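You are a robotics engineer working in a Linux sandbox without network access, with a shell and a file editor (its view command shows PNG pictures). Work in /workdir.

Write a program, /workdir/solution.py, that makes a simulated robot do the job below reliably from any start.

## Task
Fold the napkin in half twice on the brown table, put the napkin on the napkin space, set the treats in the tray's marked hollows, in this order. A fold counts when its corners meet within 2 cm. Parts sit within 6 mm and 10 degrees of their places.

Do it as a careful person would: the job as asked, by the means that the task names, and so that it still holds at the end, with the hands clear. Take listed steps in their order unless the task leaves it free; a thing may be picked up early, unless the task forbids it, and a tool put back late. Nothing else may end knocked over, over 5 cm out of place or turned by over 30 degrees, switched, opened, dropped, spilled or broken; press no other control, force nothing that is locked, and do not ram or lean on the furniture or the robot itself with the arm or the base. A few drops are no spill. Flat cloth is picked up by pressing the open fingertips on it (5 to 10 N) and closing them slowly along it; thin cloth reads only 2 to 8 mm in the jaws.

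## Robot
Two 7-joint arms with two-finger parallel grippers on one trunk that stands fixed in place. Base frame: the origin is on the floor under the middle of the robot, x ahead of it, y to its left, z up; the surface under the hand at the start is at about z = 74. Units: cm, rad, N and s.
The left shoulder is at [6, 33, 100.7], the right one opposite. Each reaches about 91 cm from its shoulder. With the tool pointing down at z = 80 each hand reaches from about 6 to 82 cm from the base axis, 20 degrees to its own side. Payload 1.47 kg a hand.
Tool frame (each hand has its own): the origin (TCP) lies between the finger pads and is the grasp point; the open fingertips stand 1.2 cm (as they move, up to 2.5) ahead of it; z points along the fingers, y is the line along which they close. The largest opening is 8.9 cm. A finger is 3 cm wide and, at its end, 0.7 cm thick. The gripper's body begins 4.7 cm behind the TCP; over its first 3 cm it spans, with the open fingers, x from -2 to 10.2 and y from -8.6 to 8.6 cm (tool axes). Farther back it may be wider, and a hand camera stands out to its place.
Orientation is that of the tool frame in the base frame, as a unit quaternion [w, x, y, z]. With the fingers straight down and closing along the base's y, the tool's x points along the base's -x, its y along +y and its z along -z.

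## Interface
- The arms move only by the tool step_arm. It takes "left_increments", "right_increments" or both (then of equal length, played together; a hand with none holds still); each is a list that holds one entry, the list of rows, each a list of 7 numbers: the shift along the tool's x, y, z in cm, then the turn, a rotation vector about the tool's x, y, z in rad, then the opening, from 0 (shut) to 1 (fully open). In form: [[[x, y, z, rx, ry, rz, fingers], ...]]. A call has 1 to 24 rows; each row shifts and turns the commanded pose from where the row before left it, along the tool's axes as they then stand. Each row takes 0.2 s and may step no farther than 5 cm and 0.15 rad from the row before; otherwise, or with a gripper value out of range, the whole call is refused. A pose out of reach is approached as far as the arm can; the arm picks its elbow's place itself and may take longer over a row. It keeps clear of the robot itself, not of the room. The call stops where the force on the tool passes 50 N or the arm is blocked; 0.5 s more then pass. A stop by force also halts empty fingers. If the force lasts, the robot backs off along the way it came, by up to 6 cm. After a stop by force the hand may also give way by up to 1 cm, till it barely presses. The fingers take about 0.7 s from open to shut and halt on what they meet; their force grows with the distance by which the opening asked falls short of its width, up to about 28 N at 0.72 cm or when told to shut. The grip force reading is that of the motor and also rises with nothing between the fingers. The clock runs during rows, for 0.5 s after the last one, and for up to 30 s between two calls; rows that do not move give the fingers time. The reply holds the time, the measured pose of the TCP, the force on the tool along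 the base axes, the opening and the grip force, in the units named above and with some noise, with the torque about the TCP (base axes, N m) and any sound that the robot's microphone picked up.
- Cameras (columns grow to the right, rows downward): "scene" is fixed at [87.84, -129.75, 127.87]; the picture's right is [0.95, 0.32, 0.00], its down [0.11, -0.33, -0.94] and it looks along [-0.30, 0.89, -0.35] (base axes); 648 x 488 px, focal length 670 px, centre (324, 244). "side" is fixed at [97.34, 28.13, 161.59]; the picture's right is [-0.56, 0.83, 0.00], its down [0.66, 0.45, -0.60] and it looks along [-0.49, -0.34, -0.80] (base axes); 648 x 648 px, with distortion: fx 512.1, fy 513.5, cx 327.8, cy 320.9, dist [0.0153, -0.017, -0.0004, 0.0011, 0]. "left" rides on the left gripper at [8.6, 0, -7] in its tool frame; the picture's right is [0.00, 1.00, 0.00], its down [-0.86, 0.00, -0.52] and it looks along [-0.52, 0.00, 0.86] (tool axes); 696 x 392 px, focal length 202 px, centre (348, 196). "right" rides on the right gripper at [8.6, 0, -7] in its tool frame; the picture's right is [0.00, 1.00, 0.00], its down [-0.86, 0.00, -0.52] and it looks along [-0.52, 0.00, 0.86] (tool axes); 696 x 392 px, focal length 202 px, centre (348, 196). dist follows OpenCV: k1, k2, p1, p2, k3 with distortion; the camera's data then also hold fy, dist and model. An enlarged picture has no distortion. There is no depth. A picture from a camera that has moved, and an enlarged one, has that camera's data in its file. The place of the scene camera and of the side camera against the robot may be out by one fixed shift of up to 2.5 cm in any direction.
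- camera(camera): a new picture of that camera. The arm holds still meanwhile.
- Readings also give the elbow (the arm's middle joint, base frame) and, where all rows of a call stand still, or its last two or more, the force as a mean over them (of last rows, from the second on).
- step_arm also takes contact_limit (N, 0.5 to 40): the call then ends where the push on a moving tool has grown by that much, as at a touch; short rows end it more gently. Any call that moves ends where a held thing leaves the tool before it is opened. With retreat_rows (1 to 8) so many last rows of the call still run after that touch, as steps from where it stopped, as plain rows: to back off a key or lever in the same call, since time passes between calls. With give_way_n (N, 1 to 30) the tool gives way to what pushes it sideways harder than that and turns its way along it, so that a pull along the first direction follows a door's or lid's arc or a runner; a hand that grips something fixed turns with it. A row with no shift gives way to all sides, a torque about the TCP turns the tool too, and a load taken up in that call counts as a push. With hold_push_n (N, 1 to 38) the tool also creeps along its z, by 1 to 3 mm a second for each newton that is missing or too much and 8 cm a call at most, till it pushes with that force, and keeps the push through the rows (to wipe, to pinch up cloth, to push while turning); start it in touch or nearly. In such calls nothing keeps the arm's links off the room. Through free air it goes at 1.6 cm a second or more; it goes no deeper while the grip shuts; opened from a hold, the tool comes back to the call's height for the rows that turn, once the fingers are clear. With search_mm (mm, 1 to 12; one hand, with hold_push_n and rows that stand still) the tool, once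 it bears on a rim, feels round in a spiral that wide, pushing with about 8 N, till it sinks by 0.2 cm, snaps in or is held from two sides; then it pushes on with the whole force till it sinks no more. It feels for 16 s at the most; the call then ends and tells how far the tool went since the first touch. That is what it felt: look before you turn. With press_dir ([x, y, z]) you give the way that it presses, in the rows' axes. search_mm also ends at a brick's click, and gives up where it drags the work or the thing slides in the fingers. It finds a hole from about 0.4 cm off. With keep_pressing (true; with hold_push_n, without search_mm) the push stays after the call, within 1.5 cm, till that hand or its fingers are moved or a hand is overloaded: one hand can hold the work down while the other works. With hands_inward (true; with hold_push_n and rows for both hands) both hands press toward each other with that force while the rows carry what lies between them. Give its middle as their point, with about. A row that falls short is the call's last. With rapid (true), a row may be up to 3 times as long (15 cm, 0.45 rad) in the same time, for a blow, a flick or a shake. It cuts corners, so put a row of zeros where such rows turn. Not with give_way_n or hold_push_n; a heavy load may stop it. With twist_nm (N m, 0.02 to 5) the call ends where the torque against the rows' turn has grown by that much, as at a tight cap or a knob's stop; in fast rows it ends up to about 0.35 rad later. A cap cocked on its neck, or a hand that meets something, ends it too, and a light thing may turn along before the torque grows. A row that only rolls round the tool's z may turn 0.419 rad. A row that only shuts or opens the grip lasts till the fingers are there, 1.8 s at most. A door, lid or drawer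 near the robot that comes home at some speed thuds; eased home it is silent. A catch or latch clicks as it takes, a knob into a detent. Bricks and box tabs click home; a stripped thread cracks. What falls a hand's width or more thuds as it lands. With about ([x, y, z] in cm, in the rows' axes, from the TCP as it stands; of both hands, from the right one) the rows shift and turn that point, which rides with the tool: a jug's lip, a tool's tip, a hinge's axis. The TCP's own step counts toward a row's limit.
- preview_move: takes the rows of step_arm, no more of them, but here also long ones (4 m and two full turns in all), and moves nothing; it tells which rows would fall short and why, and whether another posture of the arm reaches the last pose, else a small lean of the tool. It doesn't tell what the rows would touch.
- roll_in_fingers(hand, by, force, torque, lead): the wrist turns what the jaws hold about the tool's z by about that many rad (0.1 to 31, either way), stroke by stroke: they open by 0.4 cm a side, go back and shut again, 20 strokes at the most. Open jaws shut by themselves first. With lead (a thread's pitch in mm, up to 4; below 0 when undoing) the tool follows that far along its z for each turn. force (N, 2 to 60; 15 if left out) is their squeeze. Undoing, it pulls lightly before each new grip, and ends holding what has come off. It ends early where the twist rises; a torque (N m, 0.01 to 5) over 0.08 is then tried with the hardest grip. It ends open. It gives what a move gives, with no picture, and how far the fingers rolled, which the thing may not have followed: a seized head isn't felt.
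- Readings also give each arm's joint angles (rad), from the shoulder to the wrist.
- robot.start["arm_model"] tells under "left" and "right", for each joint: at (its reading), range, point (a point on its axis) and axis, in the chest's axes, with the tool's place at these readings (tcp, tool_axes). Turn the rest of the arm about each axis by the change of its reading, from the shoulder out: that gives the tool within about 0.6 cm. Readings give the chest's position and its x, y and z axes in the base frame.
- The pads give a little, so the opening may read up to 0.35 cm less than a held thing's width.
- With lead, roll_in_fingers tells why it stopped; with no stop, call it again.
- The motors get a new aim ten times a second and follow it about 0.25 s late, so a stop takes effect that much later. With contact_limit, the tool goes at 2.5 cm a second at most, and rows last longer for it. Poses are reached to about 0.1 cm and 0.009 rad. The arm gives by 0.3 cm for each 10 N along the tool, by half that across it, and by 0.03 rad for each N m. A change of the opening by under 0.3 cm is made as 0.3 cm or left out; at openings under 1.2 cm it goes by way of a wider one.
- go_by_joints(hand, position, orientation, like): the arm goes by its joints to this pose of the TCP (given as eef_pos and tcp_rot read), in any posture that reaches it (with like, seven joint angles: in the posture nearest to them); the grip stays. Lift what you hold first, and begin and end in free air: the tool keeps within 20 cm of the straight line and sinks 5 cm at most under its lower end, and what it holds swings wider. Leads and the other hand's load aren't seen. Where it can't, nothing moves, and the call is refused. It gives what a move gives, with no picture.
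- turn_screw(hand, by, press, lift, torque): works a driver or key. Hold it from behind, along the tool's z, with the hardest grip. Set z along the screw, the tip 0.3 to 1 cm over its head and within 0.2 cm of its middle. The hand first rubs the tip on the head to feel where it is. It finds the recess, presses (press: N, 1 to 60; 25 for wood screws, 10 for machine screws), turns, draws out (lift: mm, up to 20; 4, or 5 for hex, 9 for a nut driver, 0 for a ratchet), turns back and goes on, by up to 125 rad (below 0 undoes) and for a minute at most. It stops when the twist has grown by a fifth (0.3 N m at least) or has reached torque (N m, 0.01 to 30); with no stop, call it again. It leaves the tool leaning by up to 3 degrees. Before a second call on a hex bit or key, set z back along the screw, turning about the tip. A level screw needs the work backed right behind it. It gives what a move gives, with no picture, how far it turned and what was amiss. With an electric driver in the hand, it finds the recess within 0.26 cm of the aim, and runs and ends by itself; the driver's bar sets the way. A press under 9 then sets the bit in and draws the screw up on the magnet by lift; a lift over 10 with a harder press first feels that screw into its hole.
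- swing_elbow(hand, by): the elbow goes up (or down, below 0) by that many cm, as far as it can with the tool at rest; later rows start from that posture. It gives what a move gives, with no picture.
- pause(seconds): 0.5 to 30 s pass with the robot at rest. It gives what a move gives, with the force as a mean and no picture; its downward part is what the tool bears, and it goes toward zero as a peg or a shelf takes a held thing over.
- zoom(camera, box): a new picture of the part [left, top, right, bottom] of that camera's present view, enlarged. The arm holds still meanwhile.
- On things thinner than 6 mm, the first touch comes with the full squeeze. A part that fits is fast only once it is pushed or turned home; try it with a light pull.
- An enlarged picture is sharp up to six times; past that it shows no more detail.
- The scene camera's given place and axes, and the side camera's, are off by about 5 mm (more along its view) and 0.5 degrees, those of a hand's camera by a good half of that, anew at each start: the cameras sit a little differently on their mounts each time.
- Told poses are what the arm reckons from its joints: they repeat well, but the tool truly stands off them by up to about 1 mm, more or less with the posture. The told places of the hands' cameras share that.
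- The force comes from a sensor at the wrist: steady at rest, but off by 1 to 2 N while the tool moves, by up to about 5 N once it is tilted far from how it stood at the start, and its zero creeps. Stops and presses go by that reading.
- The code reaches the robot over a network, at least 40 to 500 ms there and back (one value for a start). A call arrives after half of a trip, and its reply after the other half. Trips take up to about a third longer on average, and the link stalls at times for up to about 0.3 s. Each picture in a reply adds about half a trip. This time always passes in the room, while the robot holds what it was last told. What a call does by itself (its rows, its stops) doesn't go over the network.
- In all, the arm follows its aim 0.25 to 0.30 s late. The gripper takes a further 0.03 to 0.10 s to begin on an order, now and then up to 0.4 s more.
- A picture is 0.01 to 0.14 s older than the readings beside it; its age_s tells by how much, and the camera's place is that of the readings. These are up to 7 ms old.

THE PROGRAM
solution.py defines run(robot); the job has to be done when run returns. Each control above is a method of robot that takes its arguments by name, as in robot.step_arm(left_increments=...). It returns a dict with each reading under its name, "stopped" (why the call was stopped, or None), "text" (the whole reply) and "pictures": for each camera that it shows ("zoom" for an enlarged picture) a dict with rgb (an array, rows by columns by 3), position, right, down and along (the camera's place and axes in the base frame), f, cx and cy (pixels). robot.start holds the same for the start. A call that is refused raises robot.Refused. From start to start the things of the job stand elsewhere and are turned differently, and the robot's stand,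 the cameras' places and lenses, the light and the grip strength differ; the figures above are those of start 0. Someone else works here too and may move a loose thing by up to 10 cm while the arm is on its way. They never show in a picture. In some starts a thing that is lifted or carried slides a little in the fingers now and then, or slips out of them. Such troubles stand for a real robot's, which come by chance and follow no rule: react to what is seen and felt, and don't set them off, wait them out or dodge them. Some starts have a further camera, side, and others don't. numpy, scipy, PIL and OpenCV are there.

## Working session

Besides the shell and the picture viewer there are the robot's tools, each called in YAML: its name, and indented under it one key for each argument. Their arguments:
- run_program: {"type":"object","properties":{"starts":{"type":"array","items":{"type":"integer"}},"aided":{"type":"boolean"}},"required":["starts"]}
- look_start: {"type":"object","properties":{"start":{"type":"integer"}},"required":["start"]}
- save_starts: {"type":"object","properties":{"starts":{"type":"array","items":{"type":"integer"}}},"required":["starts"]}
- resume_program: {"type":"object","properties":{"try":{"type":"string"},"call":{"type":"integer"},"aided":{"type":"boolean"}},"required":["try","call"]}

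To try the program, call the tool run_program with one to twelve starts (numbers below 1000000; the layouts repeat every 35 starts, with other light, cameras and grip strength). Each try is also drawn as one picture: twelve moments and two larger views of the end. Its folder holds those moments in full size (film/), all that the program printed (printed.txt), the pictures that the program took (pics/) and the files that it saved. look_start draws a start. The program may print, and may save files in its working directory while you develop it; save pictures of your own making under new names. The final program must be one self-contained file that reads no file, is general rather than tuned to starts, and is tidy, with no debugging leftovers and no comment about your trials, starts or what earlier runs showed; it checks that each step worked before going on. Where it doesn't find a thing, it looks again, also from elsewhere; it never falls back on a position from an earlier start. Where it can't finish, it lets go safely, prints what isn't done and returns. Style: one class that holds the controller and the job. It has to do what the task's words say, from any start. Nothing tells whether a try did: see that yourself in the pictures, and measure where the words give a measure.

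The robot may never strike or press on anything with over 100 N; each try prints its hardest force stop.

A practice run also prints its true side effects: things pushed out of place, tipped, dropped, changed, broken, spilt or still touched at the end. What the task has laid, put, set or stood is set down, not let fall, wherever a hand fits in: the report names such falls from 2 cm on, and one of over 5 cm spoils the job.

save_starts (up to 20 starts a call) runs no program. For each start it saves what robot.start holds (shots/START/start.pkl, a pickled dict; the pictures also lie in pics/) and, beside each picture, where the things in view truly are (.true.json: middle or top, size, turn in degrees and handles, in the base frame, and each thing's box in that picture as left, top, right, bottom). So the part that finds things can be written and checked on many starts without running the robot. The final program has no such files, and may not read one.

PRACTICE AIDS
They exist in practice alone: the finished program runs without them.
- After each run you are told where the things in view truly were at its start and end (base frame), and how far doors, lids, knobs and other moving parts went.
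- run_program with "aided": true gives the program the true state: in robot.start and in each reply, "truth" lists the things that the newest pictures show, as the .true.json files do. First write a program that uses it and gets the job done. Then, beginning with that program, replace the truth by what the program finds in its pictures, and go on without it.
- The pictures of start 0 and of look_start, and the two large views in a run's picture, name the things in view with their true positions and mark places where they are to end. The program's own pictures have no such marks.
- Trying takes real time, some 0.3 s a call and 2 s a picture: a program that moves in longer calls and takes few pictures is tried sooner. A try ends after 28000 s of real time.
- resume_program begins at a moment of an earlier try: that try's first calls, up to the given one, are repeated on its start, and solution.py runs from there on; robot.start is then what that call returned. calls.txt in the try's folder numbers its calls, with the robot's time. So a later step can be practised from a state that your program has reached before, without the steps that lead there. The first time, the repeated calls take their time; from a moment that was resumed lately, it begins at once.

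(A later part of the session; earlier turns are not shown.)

```bash
cd /workdir && cat src/c_camera.py src/d_napkin_vision.py src/e_thing_vision.py src/f_survey.py
```

```text
    # ------------------------------------------------------------- cameras

    def projection(self, picture, mount=None):
        """3 x 4 camera matrix of a hand's picture, with the camera's mounting error taken out."""
        mount = self.mount[picture['hand']] if mount is None else mount
        told = np.array([picture['right'], picture['down'], picture['along']])
        axes = Rotation.from_rotvec(mount[3:]).as_matrix() @ told
        lens = np.array([[picture['f'], 0, picture['cx'] - 0.5], [0, picture['f'], picture['cy'] - 0.5], [0, 0, 1]])
        return lens @ np.c_[axes, -axes @ (picture['position'] + told.T @ mount[:3])]

    def pixels(self, picture, points, mount=None):
        matrix = self.projection(picture, mount)
        seen = np.asarray(points) @ matrix[:, :3].T + matrix[:, 3]
        return seen[..., :2] / seen[..., 2:]

    def on_plane(self, picture, pixels, z):
        matrix = self.projection(picture)
        inverse = np.linalg.inv(matrix[:, :3])
        eye = -inverse @ matrix[:, 3]
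        pixels = np.asarray(pixels, float)
        rays = np.concatenate([pixels, np.ones_like(pixels[..., :1])], axis=-1) @ inverse.T
        return eye + rays * (z - eye[2]) / rays[..., 2:]

    def shoot(self, hand, target, radius):
        """Enlarged picture of a ball of this radius round the target, from where the hand is."""
        position, axes = self.pose(hand)
        corners = target + radius * np.array([heading(a) for a in range(0, 360, 30)])
        x, y, z = ((corners - position) @ axes - CAMERA_IN_TOOL).T
        depth = np.maximum(0.856 * z - 0.517 * x, 1)
        lens = self.robot.start['pictures'][hand]
        size = np.array(lens['rgb'].shape[1::-1])
        seen = lens['f'] * np.c_[y, -0.856 * x - 0.517 * z] / depth[:, None] + [lens['cx'], lens['cy']]
        low, high = np.clip(seen.min(0), 0, size), np.clip(seen.max(0), 0, size)
        extent = size * np.clip(np.max((high - low) / size), 1 / 6, 1)
        low = np.clip((low + high - extent) / 2, 0, size - extent)
        reply = self.call('zoom', camera=hand, box=np.r_[low, low + extent].round().astype(int).tolist())
        return dict(reply['pictures']['zoom'], hand=hand)

    def viewpoint(self, hand, target, distance, swing=0.):
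        """Pose from which the camera sees the target; swing turns the camera round from the far side."""
        out = self.outward(hand, target)
        overhead = leaning(out + swing + 180, 14) @ pointing_down(out + swing)
        for lean in range(0, 50, 4):
            axes = leaning(out + 180, lean) @ overhead
            position = target - axes @ (distance * CLEAR_RAY + CAMERA_IN_TOOL)
            if self.spare_reach(hand, position, axes) > 2:
                break
        return position, axes

    def look(self, hand, target, radius, distance, swing=0.):
        self.travel(hand, *self.viewpoint(hand, target, distance, swing))
        return self.shoot(hand, target, radius)

    def sample(self, picture, points, blur=0.):
        """Colours at a 2-D array of places, smoothed over about blur cm; NaN outside the picture."""
        image = picture['rgb'].astype(np.float32)
        sigma = blur * picture['f'] / np.linalg.norm(points.reshape(-1, 3).mean(0) - picture['position'])
        if sigma > 0.3:
            image = cv2.GaussianBlur(image, (0, 0), sigma)
        return cv2.remap(image, self.pixels(picture, points).astype(np.float32), None, cv2.INTER_LINEAR,
                         borderValue=(np.nan,) * 3)

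    def top_view(self, picture, centre, angle, half, scale):
        """The picture laid flat on the centre's level: rows run along the bearing, columns to its left."""
        along, across = (np.arange(-round(h * scale), round(h * scale) + 1) / scale for h in half)
        places = centre + along[:, None, None] * heading(angle) + across[None, :, None] * heading(angle + 90)
        return self.sample(picture, places, 0.4 / scale), places

    # ------------------------------------------------------ seeing the napkin

    def find_napkin(self, picture, size, near, radius, angles):
        """Middle and bearing of the napkin's top layer of this size, on the level of near, or None."""
        along, across = (np.arange(-side / 2 - 1, side / 2 + 1.1, 0.4) for side in size)
        template = plaid(along - (NAPKIN - size[0]) / 2, across + (NAPKIN - size[1]) / 2)
        template[np.abs(along) > size[0] / 2] = template[:, np.abs(across) > size[1] / 2] = 0.2
        fits = []
        for angle in angles:
            view, places = self.top_view(picture, near, angle, np.divide(size, 2) + 1 + radius, 2.5)
            score, index = best_match(redness(view), template)
            fits.append((score, place_of(places, index), angle))
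        score, middle, angle = max(fits, key=lambda fit: fit[0])
        self.note('napkin', size, score, middle, angle)
        return (middle, angle) if score > 0.5 else None

    def stray_cloth(self, picture, middle, angle, size):
        """Area of the red cloth that shows more than a fold's tolerance outside the top layer."""
        view, places = self.top_view(picture, middle, angle, np.divide(size, 2) + 3, 5)
        red, beyond = redness(view), outside(places, middle, angle, size)
        limit = (np.nanpercentile(red[beyond < 0], 75) + np.nanmedian(red[beyond > 2])) / 2
        return np.sum(red[beyond > 2] > limit) / 25

    def crossing(self, picture, near, angle, slack=1.3):
        """The crossing of two bands that lies near a place, on that place's level, or None."""
        steps = np.arange(-2, 2.01, 0.1)
        view, places = self.top_view(picture, near, angle, (2 + slack,) * 2, 10)
        score, index = best_match(redness(view), plaid(steps, steps))
        found = place_of(places, index)
        whole = not np.isnan(view[tuple(slice(max(0, round(i) - 18), round(i) + 19) for i in index)]).any()
        return found if score > 0.7 and whole and np.abs(index / 10 - 2 - slack).max() < slack - 0.05 else None

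    def calibrate(self, hand, pictures, middle, angle):
        """Find how a hand's camera truly sits on its mount, from several views of the plaid."""
        grid = np.array([middle + PITCH * (i * heading(angle) + k * heading(angle + 90))
                         for i in range(-2, 3) for k in range(-2, 3)])
        sightings = []
        for picture in pictures:
            found = [self.crossing(picture, place, angle) for place in grid]
            seen = [n for n, place in enumerate(found) if place is not None]
            if len(seen) >= 6:
                sightings.append((picture, seen, self.pixels(picture, [found[n] for n in seen])))

        def residuals(values):
            mount, offsets = values[:6] * MOUNT_ERROR, values[6:].reshape(-1, 3)
            parts = [values[:6], (offsets / [20, 20, 0.05]).ravel()]
            for picture, seen, pixels in sightings:
                weight = np.linalg.norm(picture['position'] - middle) / picture['f'] / 0.03
                parts.append((self.pixels(picture, (grid + offsets)[seen], mount) - pixels).ravel() * weight)
            return np.concatenate(parts)

        fit = optimize.least_squares(residuals, np.zeros(6 + grid.size), method='lm')
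        fit = optimize.least_squares(residuals, fit.x, loss='soft_l1', x_scale='jac', max_nfev=30)
        if len(sightings) < 3 or np.median(np.abs(fit.fun)) > 2 or np.abs(fit.x[:6]).max() > 5:
            return False
        self.mount[hand] = fit.x[:6] * MOUNT_ERROR
        return True

    # -------------------------------------------- seeing the tray and treats

    def candidates(self, picture, outline, feature, near, radius, angles):
        """Likely (score, centre, bearing) of an outline within a radius of a place, the best first."""
        scale = 3
        reach = int(np.ceil(np.linalg.norm(outline[:, :2], axis=1).max() * scale)) + 1
        view, places = self.top_view(picture, near, 0, (radius + reach / scale,) * 2, scale)
        slope = np.stack([ndimage.gaussian_filter(feature(view), 0.9, order=o, truncate=3) for o in ((1, 0), (0, 1))], -1)
        slope = np.nan_to_num(slope / np.sqrt((slope ** 2).sum(-1, keepdims=True) + (0.15 / scale) ** 2))
        scores = []
        for angle in angles:
            kernel = np.zeros((2 * reach + 1, 2 * reach + 1, 2), np.float32)
            cells = np.round(placed(outline, 0, angle)[:, :2] * scale).astype(int) + reach
            np.add.at(kernel, tuple(cells.T), placed(outline[:, 2:], 0, angle)[:, :2] / len(outline))
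            scores.append(cv2.matchTemplate(slope.astype(np.float32), kernel, cv2.TM_CCORR))
        best, turned = np.max(scores, axis=0), np.argmax(scores, axis=0)
        peaks = np.argwhere((best == ndimage.maximum_filter(best, 2 * scale + 1)) & (best > 0.25))
        found = [(best[r, c], places[r + reach, c + reach], angles[turned[r, c]]) for r, c in peaks]
        return sorted(found, key=lambda one: -one[0])[:40]

    def snap(self, picture, outline, feature, centre, angle):
        """Fit an outline to the edges near it; gives the share of it that is seen, the centre and the bearing."""
        leverage = outline[:, 0] * outline[:, 3] - outline[:, 1] * outline[:, 2]
        for span in (0.7, 0.4, 0.3):
            offsets = np.arange(-span, span + 0.01, 0.025)
            normals = placed(outline[:, 2:], 0, angle)
            lines = placed(outline, centre, angle)[:, None] + offsets[:, None] * normals[:, None]
            rise = np.gradient(feature(self.sample(picture, lines, 0.06)), 0.025, axis=1)
            in_view = max(np.isfinite(rise).all(1).sum(), 0.6 * len(outline))
            rise = ndimage.gaussian_filter1d(np.nan_to_num(rise), 2, axis=1)
            gaps, strength = offsets[rise.argmax(1)], np.clip(rise.max(1) / 0.6, 0, 1) ** 2
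            effect = np.c_[normals[:, :2], leverage, np.ones(len(outline))]
            change, weight = np.zeros(4), strength
            for tolerance in (0.4, 0.2, 0.1, 0.07, 0.07):
                change = np.linalg.solve(effect.T * weight @ effect + 0.05 * np.eye(4), effect.T * weight @ gaps)
                weight = strength / (1 + ((gaps - effect @ change) / tolerance) ** 2)
            centre, angle = centre + at(change, 0), angle + np.degrees(change[2])
        seen = (np.abs(gaps - effect @ change) < 0.15) & (strength > 0.15)
        return seen.sum() / in_view * (abs(change[3]) < 0.2), centre, angle

    def find_tray(self, picture, near, radius):
        """Enter the tray's place if the picture shows it; the treats that sit in it go along."""
        outline = np.concatenate([TRAY_FRAME] + [HOLLOWS[name] for name in HOLLOWS if name not in self.seated])
        angles = self.tray[1] + np.arange(-36, 37, 2.) if self.tray else np.arange(0, 360, 2.)
        found = self.candidates(picture, outline, brightness, at(near, TRAY_TOP), radius, angles)
        fits = [self.snap(picture, outline, brightness, centre, angle + flip)
                for _, centre, angle in found[:3] for flip in ((0,) if self.tray else (0, 180))]
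        share, *tray = max(fits, key=lambda fit: fit[0], default=(0,))
        self.note('tray', share, self.tray and tray and (tray[0] - self.tray[0], tray[1] - self.tray[1]))
        if share > 0.5:
            self.tray = tuple(tray)
            for name in self.seated:
                self.treats[name] = self.hollow(name, TRAY_FLOOR + TREATS[name].level), self.tray[1] + 90
        return share > 0.5

    def looks_like(self, picture, name, centre, angle):
        """Whether the colours within a found outline are those of the treat."""
        treat = TREATS[name]
        if name == 'pie':
            star, filling = ([centre + r * heading(angle + a + 72 * n) for n in range(5)] for r, a in ((0.8, 0), (1.6, 36)))
            light, dark = np.median(self.sample(picture, np.array([star, filling]))[..., 1], axis=1)
            return dark < 0.62 * light
        if name == 'milk':
            red, green, blue = self.sample(picture, placed(ring(2.2)[None], centre - 5.2 * UP, 0))[0].T
            if np.mean((blue > 0.55 * red) & (green > 0.7 * red) & (green > 70)) < 0.4:
                return False
        inside = placed(np.array([0.35, 0.55, 0.75])[:, None, None] * treat.outline[:, :2], centre, angle)
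        red, green, blue = self.sample(picture, inside).T
        if name == 'orange' and np.percentile(red, 10) < 0.55 * np.median(red):
            return False
        tint = (green - blue) / np.maximum(red - blue, 1)
        return np.mean((red > 1.6 * blue) & (treat.tint[0] < tint) & (tint < treat.tint[1])) > 0.55

    def find_treat(self, picture, name, near, radius, floor=TABLE, allowed=lambda place: True):
        """(centre, bearing) of a treat that stands on the given floor near a place, or None."""
        treat, fits = TREATS[name], []
        near = at(near, floor + treat.level)
        for feature in treat.features:
            found = self.candidates(picture, treat.outline, feature, near, radius, treat.turns)
            for score, centre, angle in [one for one in found if one[0] > treat.least and allowed(one[1])][:6]:
                if self.looks_like(picture, name, centre, angle):
                    share, centre, angle = self.snap(picture, treat.outline, feature, centre, angle)
                    if share > 0.65:
                        fits.append((score + share, centre, angle))
        return max(fits, key=lambda fit: fit[0])[1:] if fits else None

    def on_tray(self, point):
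        return outside(point, *self.tray, TRAY_SIZE) < 0

    def on_bare_table(self, point):
        return not self.on_tray(point) and outside(point, *self.napkin) > 1

    def note_treats(self, picture, near):
        """Enter the treats that a wide view shows on the bare table; gives their names."""
        found = {name: self.find_treat(picture, name, near, 45, allowed=self.on_bare_table)
                 for name in TREATS if name not in self.seated}
        found = {name: place for name, place in found.items() if place}
        self.treats.update(found)
        return set(found)

    # ---------------------------------------------------------- looking round

    def survey(self):
        """Find the napkin, the tray and the treats, and calibrate both hand cameras on the napkin."""
        self.park('right')
        for x, y in (52, 22), (45, 40), (62, 5), (45, -5):
            left_view = self.look('left', np.array([x, y, TABLE]), 30, 56)
            napkin = self.find_napkin(left_view, OPEN, np.array([x, y, TABLE]), 28, range(135, 225, 2))
            if napkin:
                break
        else:
            raise Failed('I cannot find the napkin')
        for hand in HANDS:
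            if hand == 'right':
                self.park('left')
            for attempt in range(3):
                middle, angle = napkin
                sideways = heading(self.outward(hand, middle) + 90)
                views = []
                for shift, distance, swing in (-7, 42, -90), (0, 30, 0), (7, 42, 90), (-8, 48, 20):
                    self.travel(hand, *self.viewpoint(hand, middle + shift * sideways, distance + 2 * attempt, swing))
                    views.append(self.shoot(hand, middle, 19))
                if self.calibrate(hand, views, middle, angle):
                    break
                view = self.look(hand, middle, 30, 50)
                napkin = self.find_napkin(view, OPEN, middle, 15, range(135, 225, 2)) or napkin
        for x, y in (52, -25), (45, -45), (45, -5), (65, -25):
            right_view = self.look('right', np.array([x, y, TABLE]), 30, 56)
            if self.find_tray(right_view, (x, y), 32):
                break
        else:
            raise Failed('I cannot find the tray')
        self.napkin = *napkin, OPEN
        self.note_treats(right_view, (x + 10, y))
        self.refresh(list(TREATS))
        things = np.r_[placed(rectangle(*OPEN), *napkin), self.things()]
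        self.bounds = things[:, :2].min(0), things[:, :2].max(0)

    def view_tray(self, along=0., distance=44):
        """Look at the tray afresh, aiming this far along it from its middle; gives the picture."""
        for farther, swing in (0, 0), (10, 40), (14, -40):
            target = placed((along, 0), *self.tray)
            view = self.look('right', target, 0.6 * (distance + farther), distance + farther, swing)
            if self.find_tray(view, self.tray[0], 12 + farther):
                return view
        raise Failed('I cannot find the tray any more')

    def hollow(self, name, z):
        return at(placed(TREATS[name].hollow, *self.tray), z)

    def obstacles(self, but=None):
        return np.concatenate([np.zeros((0, 3))] + [surface(name, *place) for name, place in self.treats.items()
                                                    if name != but])


    def things(self):
        return np.r_[self.obstacles(), placed(rectangle(*TRAY_SIZE)[::3], *self.tray)]
```

```bash
cd /workdir && cat src/h_treats.py; cat al.py mont.py cl.py data.py
```

```text
    # ---------------------------------------------------------------- treats

    def hunt(self, name, spot):
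        """Enter where a wide view of a spot shows the treat, on the table or astray on the tray."""
        view = self.look('right', at(spot, TABLE), 30, 48)
        self.find_tray(view, self.tray[0], 12)
        if name in self.note_treats(view, spot):
            return True
        astray = self.find_treat(view, name, spot, 30, TRAY_TOP, self.on_tray)
        if astray:
            self.treats[name] = astray
        return bool(astray)

    def locate(self, name):
        """Look at a treat from straight above, hunting for it if it is not where it was last seen."""
        last = [None, self.treats[name][0]] if name in self.treats else []
        for spot in last + [(70, -30), (66, 0), (62, -55), self.tray[0], (48, 25)]:
            if spot is not None and not self.hunt(name, spot):
                continue
            for _ in range(3):
                near = self.treats[name][0]
                floor = self.floor_under(name, near)
                view = self.look('right', at(near, floor + TREATS[name].level), 14, 28)
                found = self.find_treat(view, name, near, 13, floor)
                if not found:
                    break
                self.treats[name] = found
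                if apart(found[0], near) < 2.5 and floor == self.floor_under(name, found[0]):
                    return found
        raise Failed('I cannot find it')

    def floor_under(self, name, point):
        if not self.on_tray(point):
            return TABLE
        in_space = (point - self.tray[0]) @ heading(self.tray[1]) < 1.3
        return TRAY_FLOOR + 0.5 if in_space or apart(point, self.hollow(name, 0)) < 1.3 else TRAY_TOP

    @staticmethod
    def holding_pose(name, centre, floor, side, lean, roll=0.):
        """Pose of the hand round a treat that stands on a floor, with the camera on the given side."""
        treat = TREATS[name]
        axes = turn(heading(side), roll) @ leaning(side + 180, lean) @ pointing_down(side)
        lowest = np.abs(axes[2]) @ [1.3, treat.width / 2 + 0.5, tip_ahead(treat.width)]
        contact = at(centre, floor + min(treat.level, treat.grip + 1.5))
        return contact + axes[:, 2] * (floor + treat.grip + lowest - contact[2]) / axes[2, 2], axes

    def best_hold(self, name, centre, floor, axis, leans, rolls=(0,)):
        """The (merit, side, lean, roll) that is within reach and keeps the hand farthest from the other treats."""
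        out, obstacles = self.outward('right', centre), self.obstacles(name)
        swings = [wrap(axis + k - out) for k in (0, 180)] if name == 'carrot' else range(-120, 121, 10)
        options = []
        for swing, lean, roll in itertools.product(swings, leans, rolls):
            position, axes = self.holding_pose(name, centre, floor, out + swing, lean, roll)
            strain = max(self.strain('right', position + z * UP, axes) for z in (0, 8)) + max(abs(swing) - 155, 0)
            room = clearance(position, axes, TREATS[name].width + 2, obstacles)
            merit = min(room, 2.5) - 3 * strain - abs(swing) / 200 - abs(lean - 14) / 30 - abs(roll) / 20
            options.append((merit, out + swing, lean, roll))
        return max(options)

    def plan_pick(self, name):
        centre, angle = self.treats[name]
        rolls = (0, -8, 8, -16, 16, -24, 24) if name == 'carrot' else (0,)
        return self.best_hold(name, centre, self.floor_under(name, centre), angle, (2, 8, 14, 20, 26, 32), rolls)

    def holds(self, name):
        treat = TREATS[name]
        return treat.squeeze + 0.12 < self.width('right') < treat.width + 0.6 and self.now['right_finger_force'] > 1.5

    def pick(self, name):
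        """Take a treat; gives the hand's lean, or None if it has to be tried afresh."""
        treat = TREATS[name]
        centre, angle = self.locate(name)
        floor = self.floor_under(name, centre)
        _, side, lean, roll = self.plan_pick(name)
        position, axes = self.holding_pose(name, centre, floor, side, lean, roll)
        wide = treat.width + 2.2
        if not self.travel('right', position + (treat.height - treat.grip + 3) * UP, axes, wide):
            return None
        view = self.shoot('right', centre, 8)
        fits = [self.snap(view, treat.outline, feature, centre, angle) for feature in treat.features]
        self.note('again', name, [(share, again - centre) for share, again, _ in fits])
        if not any(share > 0.5 and apart(again, centre) < 0.7 for share, again, _ in fits):
            return None
        self.move('right', position, step=0.5, contact_limit=8)
        if self.is_at('right', position, axes):
            self.set_opening('right', treat.squeeze + np.array([1.6, 1.2, 0.8, 0.4, 0, 0]))
            if self.holds(name):
                return lean
        self.let_go(wide)
        return None

    def set_opening(self, hand, openings):
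        position, axes = self.pose(hand)
        self.follow([{hand: (position, axes, opening)} for opening in openings])

    def let_go(self, opening):
        position, axes = self.pose('right')
        self.set_opening('right', [*np.linspace(self.width('right'), opening, 5)[1:], opening])
        self.follow([{'right': (position + z * UP, axes, None)} for z in (1, 3, 11)], step=3)

    def lowest_route(self, name, start, end):
        """Path for a held treat that bends round the others, and the level to keep its underside at."""
        others, share = self.obstacles(name), np.linspace(0, 1, 13)[:, None]
        lowest = TRAY_TOP + 1.5 if len(self.treats) == len(TREATS) else TABLE + 6
        routes = []
        for bend in 0, -4, 4, -8, 8, -12, 12:
            path = start + share * (end - start) + bend * np.sin(np.pi * share) * heading(bearing(end - start) + 90)
            gaps = np.linalg.norm(others[:, None, :2] - path[None, 2:-2, :2], axis=2).min(1)
            level = max(lowest, others[gaps < (8.5 if name == 'carrot' else 6.5), 2].max(initial=0) + 1.2,
                        others[gaps < 12, 2].max(initial=0) - 4)
            far = max(apart(point, self.shoulder('right')) - apart(start, self.shoulder('right')) for point in path)
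            if bend == 0 or (far < 2 and path[:, 0].min() > end[0] - 2):
                routes.append((level + 0.1 * abs(bend), level, path))
        return min(routes, key=lambda route: route[0])[1:]

    def carry(self, name, target, floor):
        """Carry the held treat low, to above the pose in which it would stand on the floor."""
        start, axes = self.pose('right')
        level, path = self.lowest_route(name, start, target[0])
        height = level + target[0][2] - floor
        swings = [wrap(bearing(a[:, 0]) - self.outward('right', p)) for p, a in ((start, axes), target)]
        lean = np.degrees(np.arcsin(target[1][2, 0]))
        route = [(start + 0.7 * UP, axes), (at(start, height), axes)] if start[2] < height - 0.7 else []
        for share, point in zip(np.linspace(0, 1, 13)[2::2], path[2::2]):
            side = self.outward('right', point) + np.interp(share, (0, 1), swings)
            route.append((at(point, height), leaning(side + 180, lean) @ pointing_down(side)))
        self.follow([{'right': (*pose, None)} for pose in route], step=2.5)

    def seat(self, name, lean):
        """Carry the held treat to its hollow and set it down there; False if it is lost on the way."""
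        origin = self.pose('right')
        floor = TRAY_TOP if name == 'carrot' else TRAY_FLOOR
        for _ in range(5):
            hollow = self.hollow(name, 0)
            side = self.best_hold(name, hollow, floor, self.tray[1] + 90, (lean,))[1]
            self.carry(name, self.holding_pose(name, hollow, floor, side, lean), floor)
            for rise in 0, 7, 14:
                if rise:
                    self.move('right', self.pose('right')[0] + 7 * UP)
                if not self.holds(name):
                    self.treats[name] = at(self.pose('right')[0], TABLE + TREATS[name].level), 0.
                    return False
                if self.find_tray(self.shoot('right', at(hollow, TRAY_TOP), 18 + rise), self.tray[0], 12):
                    break
            if apart(hollow, self.hollow(name, 0)) < 1:
                break
        if name == 'carrot':
            side += wrap(self.tray[1] + 90 - side, 180)
        position, axes = self.holding_pose(name, self.hollow(name, 0), floor, side, lean)
        self.follow([{'right': (at(position, z), axes, None)} for z in (self.pose('right')[0][2], position[2] + 2.4)], step=2)
        self.move('right', position - 0.3 * UP, axes, step=0.15, contact_limit=4)
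        high = self.pose('right')[0][2] - position[2]
        self.note('down', name, high, self.width('right'))
        if high > 1.6 and not self.now['stopped'] and self.holds(name):
            self.put_down(name, origin)
            return False
        if 0.75 < high < 1.6 and name in ('pie', 'milk') and self.holds(name):
            still = [[[0, 0, 0, 0, 0, 0, self.opening['right'] / FULL_OPENING]] * 3]
            self.call('step_arm', right_increments=still, hold_push_n=5, search_mm=5, press_dir=(-axes[2]).tolist())
            self.note('search', self.pose('right')[0] - position)
        self.treats[name] = self.hollow(name, TRAY_FLOOR + TREATS[name].level), self.tray[1] + 90
        self.let_go(TREATS[name].width + 1.8)
        return True

    def put_down(self, name, origin):
        """Take the held treat back to where it was picked up."""
        self.carry(name, origin, self.floor_under(name, origin[0]))
        self.move('right', origin[0] - 0.3 * UP, origin[1], step=0.3, contact_limit=4)
        self.let_go(TREATS[name].width + 1.8)

    def sits(self, view, name):
        """Whether a picture of the tray shows the treat in its hollow."""
        hollow = self.hollow(name, TRAY_FLOOR + TREATS[name].level)
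        found = self.find_treat(view, name, hollow, 3, TRAY_FLOOR)
        self.note('sits', name, found and (found[0] - hollow, wrap(found[1] - self.tray[1] - 90, 180)))
        return bool(found) and apart(found[0], hollow) < (0.38 if name == 'carrot' else 0.48)

    def inspect(self, names):
        """Look which of these treats sit in their hollows; a doubtful one gets a second look from right above."""
        view = self.view_tray(10, 36)
        self.seated |= set(names)
        for name in [name for name in names if not self.sits(view, name)]:
            view = self.look('right', self.hollow(name, TRAY_FLOOR + TREATS[name].level), 20, 34, 30)
            self.find_tray(view, self.tray[0], 12)
            if not self.sits(view, name):
                self.seated.remove(name)

    def refresh(self, names):
        """Look again where these treats stand, from further places while some are not seen."""
        known = [self.treats[name][0] for name in names if name in self.treats]
        unseen = {name for name in names if name not in self.treats or not self.on_tray(self.treats[name][0])}
        for spot in [np.mean(known, axis=0) if known else (68, -22), (70, -38), (68, -6)]:
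            if unseen:
                unseen -= self.note_treats(self.look('right', at(spot, TABLE), 30, 46), spot)

    def set_treats(self):
        tries = dict.fromkeys(TREATS, 0)
        while waiting := [name for name in TREATS if name not in self.seated and tries[name] < 7]:
            self.refresh(waiting)
            name = max(waiting, key=lambda n: min(self.plan_pick(n)[0], 0.8) - tries[n] / 2 if n in self.treats else 0)
            tries[name] += 1
            try:
                lean = self.pick(name)
                self.note('picked', name, lean, self.width('right'), self.now['right_finger_force'])
                if lean is not None and self.seat(name, lean):
                    self.inspect([name, *self.seated])
            except Failed as trouble:
                print(f'The {name}: {trouble}.')
                tries[name] += 2
        if missing := [name for name in TREATS if name not in self.seated]:
            raise Failed(f"I cannot seat the {', the '.join(missing)}")

"""per run: corner offsets (along | across, about their mean) of strip, square, tray"""
import sys,glob,re,numpy as np
f=lambda x:' '.join('%4.1f'%v for v in x)
for p in sys.argv[1:]:
  out=[]
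  for r in sorted(glob.glob(f'runs/{p}_*')):
    t=open(r+'/log.txt').read(); v=re.search(r' VAR (.*)',t); line=''
    for k in 'strip','square','tray':
        m=re.findall(r'CLOTH %s gap ([\d.]+) along \[(.*?)\] across \[(.*?)\].*top ([\d.]+)'%k,t)
        if not m: continue
        m=m[-1] if k!='strip' else m[0]; al,ac=np.array(m[1].split(),float),np.array(m[2].split(),float)
        if k=='strip': line+=' %s /%s'%(f([al[0]-al[3],al[1]-al[2]]),f([ac[0]-ac[3],ac[1]-ac[2]]))
        else: line+=' | %s /%s =%.1f'%(f(al-al.mean()),f(ac-ac.mean()),float(m[0]))
    out.append('%-4s %4s'%(v and v[1],r.split('start')[1])+line+(' ^%.1f'%(float(m[3])-74.8) if m else ''))
  print('\n'.join(sorted(out)))
import sys,glob,cv2,numpy as np,re
pre=sys.argv[1]; sel=list(map(int,sys.argv[2].split(','))); sc=float(sys.argv[3]) if len(sys.argv)>3 else 1; per=int(sys.argv[4]) if len(sys.argv)>4 else 1
rows=[]
for r in sorted(glob.glob(f'runs/{pre}_start*'),key=lambda x:int(x.split('start')[1])):
    if len(sys.argv)>5 and r.split('start')[1] not in sys.argv[5].split(','): continue
    im=cv2.imread(r+'/sheet.png')
    if im is None: continue
    cells=[im[y:y+300,x:x+400] for y in range(0,im.shape[0],300) for x in range(0,1600,400)]
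    cells=[c for c in cells if c.any()]
    row=np.hstack([cells[i] if -len(cells)<=i<len(cells) else cells[0]*0 for i in sel]); cv2.putText(row,r.split('start')[1],(4,290),0,.9,(0,255,255),2); rows.append(row)
rows+=[rows[0]*0]*(-len(rows)%per)
M=np.vstack([np.hstack(rows[i:i+per]) for i in range(0,len(rows),per)])
cv2.imwrite('v/m.png',cv2.resize(M,None,fx=sc,fy=sc,interpolation=cv2.INTER_AREA))
import sys,glob,re
# cl.py PRE [pattern]: compact cloth log
pat=sys.argv[2] if len(sys.argv)>2 else 'CLOTH|pinch|scoop|plan|STOP|SHORT|REFUSED|landed|Error|Failed'
for r in sorted(glob.glob(f'runs/{sys.argv[1]}_start*'),key=lambda x:int(x.split('start')[1])):
    s=int(r.split('start')[1]); print('==',s,s%35); last=''
    for l in open(r+'/log.txt'):
        if re.search(pat,l):
            l=re.sub(r'\s+',' ',re.sub(r'^\d+\|\d+ ','',l)); l=re.sub(r' z \[.*?\]','',l).split(' at [')[0].split('time_s')[0].replace('CLOTH ','').replace('array','')
            if l[:14]!=last[:14] or 'pinch' in l: print('  ',l[:190])
            last=l
import pickle,cv2,numpy as np,importlib,sys
sys.path.insert(0,'/workdir')
import core
def load(run):
    out,T,start=pickle.load(open(run+'/data.pkl','rb'))
    for p in out.values(): p['rgb']=cv2.imdecode(p['rgb'],1)
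    class R: pass
    R.start=start
    return core.TreatTrayJob(R),out,T
def sheet(ims,per,name='v/m.png',scale=1):
    ims=list(ims); H=max(i.shape[0] for i in ims); W=max(i.shape[1] for i in ims)
    ims=[np.pad(i if i.ndim==3 else np.dstack([i]*3),((0,H-i.shape[0]),(0,W-i.shape[1]),(0,0))) for i in ims]; ims+=[ims[0]*0]*(-len(ims)%per)
    M=np.vstack([np.hstack(ims[i:i+per]) for i in range(0,len(ims),per)])
    cv2.imwrite(name,cv2.resize(M.clip(0,255).astype('uint8'),None,fx=scale,fy=scale,interpolation=cv2.INTER_AREA)[...,::-1])
import glob,json,re
from tools_truth import truth
def load2(run):
    s=int(run.split('start')[1]); calls={}
    for l in open(run+'/calls.txt'):
        m=re.match(r'\s*(\d+)',l)
        if m: calls[int(m[1])]=l
    pics=[]
    for f in sorted(glob.glob(run+'/pics/*_zoom.json')):
        d=json.load(open(f)); p={k:(np.array(v) if isinstance(v,list) else v) for k,v in d.items()}
        p['rgb']=cv2.imread(f[:-4]+'png')[...,::-1].copy(); p['n']=int(f.split('/')[-1][:3]); pics.append(p)
    class R: pass
    R.start=pickle.load(open('shots/0/start.pkl','rb'))
    return core.TreatTrayJob(R),pics,truth(s%35) if s%35<20 else None
def each():
    for s,(r,m) in sorted(pickle.load(open('mounts.pkl','rb')).items()):
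        j,P,T=load2(r); j.mount=m
        for p,h in zip(P,'left right left left left right right right right right right right right right'.split()): p['hand']=h
        yield s,j,P,T
def pics(run):
    """zoom pictures of a Dev run by call number"""
    j,P,T=load2(run); out={}
    cams=[l.split() for l in open(run+'/cams.txt')]
    P=[p for p in P if p['rgb'].shape[:2]==(392,696)]
    for p,c in zip(P,cams):
        p['hand']=c[1]; j.mount[c[1]]=np.array(c[2:],float); out[int(c[0])]=p
    return j,out
def label(im,t):
    im=np.ascontiguousarray(np.nan_to_num(im).clip(0,255).astype('uint8')); cv2.putText(im,str(t),(4,22),0,.8,(0,255,255),2); return im
```

```bash
cd /workdir && cat counter.txt; ls runs | tail -14; python cl.py 043 'OFF|landed' | head -60; cat tools_truth.py; cat tplan2.py | head -50
```

```text
3042_start612
042_start614
043_start700
043_start707
043_start717
043_start735
043_start742
043_start752
043_start770
043_start777
043_start787
043_start805
043_start812
043_start822
== 700 0
   OFF scoop gap 0.96 along [-12.4 -13.1 -12.9 -12.1] across [5.8 6.3 6.2 6.5] 
   OFF p0 gap 2.17 along [-1.6 -1.7 -0.6 -2.5] across [6.1 6.7 7.4 6.4] 
   OFF p1 gap 2.89 along [-1.8 -1.9 -0.4 -2.9] across [6.2 6.9 7.7 6.4] 
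   OFF p2 gap 3.98 along [ -8.7 -8.8 -7.7 -11.2] across [6.2 7. 7.9 6.4] 
   OFF p3 gap 1.49 along [-13. -12.8 -12.6 -12.9] across [5.3 6.1 6.7 6. ] 
   landed [0.12 0.07] 
== 707 7
   OFF scoop gap 0.90 along [-12. -12.4 -12.1 -11.8] across [6.1 6.2 7. 6.6] 
   OFF p0 gap 4.10 along [-2.6 -2.7 -0.9 -4.6] across [6.8 6.3 7. 6.9] 
   OFF p1 gap 3.92 along [-2.7 -2.7 -0.7 -4.3] across [7.1 6.4 7.3 7. ] 
   OFF p2 gap 2.17 along [-9.2 -9.2 -7.4 -9.1] across [7.1 6.6 7.7 7.3] 
   OFF p3 gap 1.45 along [-11.8 -12.2 -11.9 -11.7] across [5.9 5.2 5.6 6.5] 
   landed [0.66 0.34] 
== 717 17
   OFF scoop gap 1.00 along [-12.4 -12.9 -12. -12.1] across [6. 6.1 6.1 6.6] 
   OFF p0 gap 2.14 along [ 0.1 0.5 0.9 -0.7] across [6.2 5.7 5.8 7. ] 
   OFF p1 gap 2.99 along [-0.2 0.9 1.1 -1.2] across [6.7 5.9 5.8 7.4] 
   OFF p2 gap 2.54 along [-8.3 -7. -6.2 -8.6] across [7. 6.8 6.6 7.4] 
   OFF p3 gap 1.10 along [-12. -12.1 -11.6 -11.6] across [5.9 5.5 5.6 6.5] 
   landed [0.55 0.15] 
== 735 0
   OFF scoop gap 1.86 along [-12.3 -12.9 -11.7 -11.3] across [7.2 6.2 6.7 7.3] 
   OFF p0 gap 2.08 along [-1.7 -2.1 -0.9 -2.3] across [7.2 6.5 6.3 7.1] 
   OFF p1 gap 1.85 along [-1.8 -2.2 -1.2 -2. ] across [7.2 6.5 6.4 6.9] 
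   OFF p2 gap 2.15 along [-10. -10.5 -8.4 -9.3] across [7.7 6.6 7.2 7.2] 
   OFF p3 gap 1.58 along [-12. -12.5 -11.7 -11.3] across [7.4 6.4 6.4 7.3] 
   landed [0.41 0.29] 
== 742 7
   OFF scoop gap 1.68 along [-11.8 -12.3 -12. -11. ] across [7.5 6.7 7.3 7.7] 
   OFF p0 gap 2.94 along [-1.4 -1.4 0.1 -2.6] across [7.6 6.9 7.5 7.4] 
   OFF p1 gap 2.83 along [-1.7 -1.3 0.2 -2.4] across [7.8 6.9 7.6 7.2] 
   OFF p2 gap 4.13 along [-9.5 -6.5 -6. -9.8] across [7.4 7.1 7.7 7.1] 
   OFF p3 gap 1.44 along [-12. -10.6 -12. -11.8] across [7.5 7.1 7.2 6.9] 
   landed [0.24 0.07] 
== 752 17
   OFF scoop gap 0.79 along [-12.5 -12.2 -12.5 -12. ] across [7.3 7.6 7.6 7.3] 
   OFF p0 gap 4.71 along [-1.4 -0.1 1. -3.4] across [6.9 7.2 6.9 7. ] 
   OFF p1 gap 3.72 along [-1. -0.5 0.1 -3.2] across [5.9 6.8 6.9 6.7] 
   OFF p2 gap 1.98 along [-11.2 -9.7 -9.8 -10.7] across [6.7 7.5 8.1 6.6] 
   OFF p3 gap 1.79 along [-12.9 -12. -12.1 -12.4] across [6.7 7.4 7.9 6.7] 
   landed [-0.05 0.16] 
== 770 0
   OFF scoop gap 2.04 along [-12.4 -11.5 -12.2 -10.8] across [7.5 6.1 7. 7.9] 
   OFF p0 gap 3.02 along [-2.4 -1.3 -1.1 -2.3] across [7.1 5.4 6.6 7.9] 
   OFF p1 gap 3.60 along [-2.3 -0.9 -0.5 -2.5] across [7.1 5.4 6.8 8.2] 
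   OFF p2 gap 2.89 along [-9.6 -9.4 -8.8 -9.7] across [7.4 5.5 6.5 7.9] 
   OFF p3 gap 2.70 along [-12.4 -11.6 -12.6 -10.8] across [7.7 5.7 6.6 8.2] 
   landed [-0.1 0.36] 
== 777 7
   OFF scoop gap 1.80 along [-12.8 -11.2 -12.5 -11.2] across [7. 6.3 7.1 7.4] 
   OFF p0 gap 3.72 along [-4. -2.6 -1.4 -4.5] across [7.1 6.3 7.2 7.3] 
   OFF p1 gap 3.58 along [-3.5 -2.6 -1.3 -4.2] across [7.1 6.4 7.3 7.3] 
   OFF p2 gap 2.53 along [-10.2 -8. -8.1 -9.1] across [7.3 6.2 7.4 7.3] 
   OFF p3 gap 2.16 along [-13.2 -11.3 -12.6 -11.8] across [6.8 5.9 6.9 7. ] 
   landed [ 0.03 -0.22] 
== 787 17
   OFF scoop gap 1.89 along [-12.2 -11.1 -12.2 -11.8] across [7.7 6.2 6.7 6.7] 
   OFF p0 gap 4.03 along [ 0. -0.9 1.3 -2.5] across [6.8 5.9 6. 6.5] 
   OFF p1 gap 4.89 along [-0.7 -1.6 1. -3.6] across [6.7 5.8 6. 6.8] 
import json,glob,pickle,sys
def truth(s):
    out={}
    for f in sorted(glob.glob(f'shots/{s}/pics/*.true.json')):
        for t in json.load(open(f))['things']:
            out.setdefault(t['name'],t)
    return out
if __name__=='__main__':
  for s in map(int,sys.argv[1:]):
    d=pickle.load(open(f'shots/{s}/start.pkl','rb'))
    print('==',s,list(d['pictures']),d['left_eef_pos'],d['right_eef_pos'],d['chest position'], d['left_tcp_rot'], d['right_tcp_rot'])
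    for n,t in truth(s).items():
        print('  ',n,{k:v for k,v in t.items() if k not in('name','box','own_corners')})
import sys
import tplan, solution as S, numpy as np, cv2
from solution import *
from multiprocessing import Pool
S.SCOOP_LEAN=int(sys.argv[1])
def one(s):
    j,T=tplan.job(s); j.__class__=S.Dev; out=[]; j.note=lambda *a: out.append(a[1:]); info=[]
    im=np.full((400,400,3),255,'uint8'); px=lambda P:np.c_[200-np.array(P)[...,1].ravel()*3.2,400-(np.array(P)[...,0].ravel()-5)*3.2].astype(int)
    def dots(P,c):
        for p in px(P): cv2.circle(im,tuple(map(int,p)),1,c,-1)
    dots(j.things(),(0,0,0)); dots(placed(rectangle(*OPEN),*j.napkin[:2]),(160,160,160))
    tb=T['brown table']; dots(placed(rectangle(*tb['size']),np.array(tb['top']),tb['yaw']),(0,100,200))
    def rep(W):
        sp=np.array([[j.spare_reach(h,*w[h][:2]) for h in HANDS] for w in W])
        return 'far %.0f %.0f near %.0f %.0f room %.1f'%(*sp.min(0),*(64.9-sp.max(0)),min(clearance(*w[h][:2],5,j.things()[j.things()[:,2]!=TRAY_TOP] if W is WT else j.things()) for w in W for h in w))
    WT=None
    for fold,col in(FIRST_FOLD,(255,0,0)),(SECOND_FOLD,(0,0,255)):
        middle,toward=j.napkin[:2]; hold=fold.hold; end,d,lean=j.plan_fold(fold,middle,toward)
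        st=laying(hold,middle,toward,end,d,lean); W=[j.reaching(hold,middle,toward)]+[j.reaching(hold,*x) for x in st]
        j.napkin=(end-fold.behind*heading(d),d+fold.quarter,fold.result); dots(placed(rectangle(*fold.result),*j.napkin[:2]),col)
        if fold.result==SQUARE: W+=[scooping(*j.napkin[:2],9,4,r) for r in (0,3)]
        for w in W: dots([w[h][0] for h in w],col)
        info.append('%.1f %s %s'%(out[-1][0],out[-1][1].round().astype(int),rep(W)))
    st=j.plan_transfer(*j.napkin[:2]); WT=[j.reaching(CARRYING,*x) for x in st+leaving(*st[-1])]
    for w in WT: dots([w[h][0] for h in w],(0,160,0))
    cv2.putText(im,str(s),(4,102),0,.8,(0,0,0),2)
    return im[80:],' | '.join([str(s)]+info+[rep(WT)])
if __name__=='__main__':
    R=Pool(2).map(one,list(map(int,sys.argv[2:])) or range(20)); ims=[r[0] for r in R]
    for r in R: print(r[1])
    ims+=[ims[0]*0]*(-len(ims)%5); cv2.imwrite('v/m.png',np.vstack([np.hstack(ims[i:i+5]) for i in range(0,len(ims),5)]))
```

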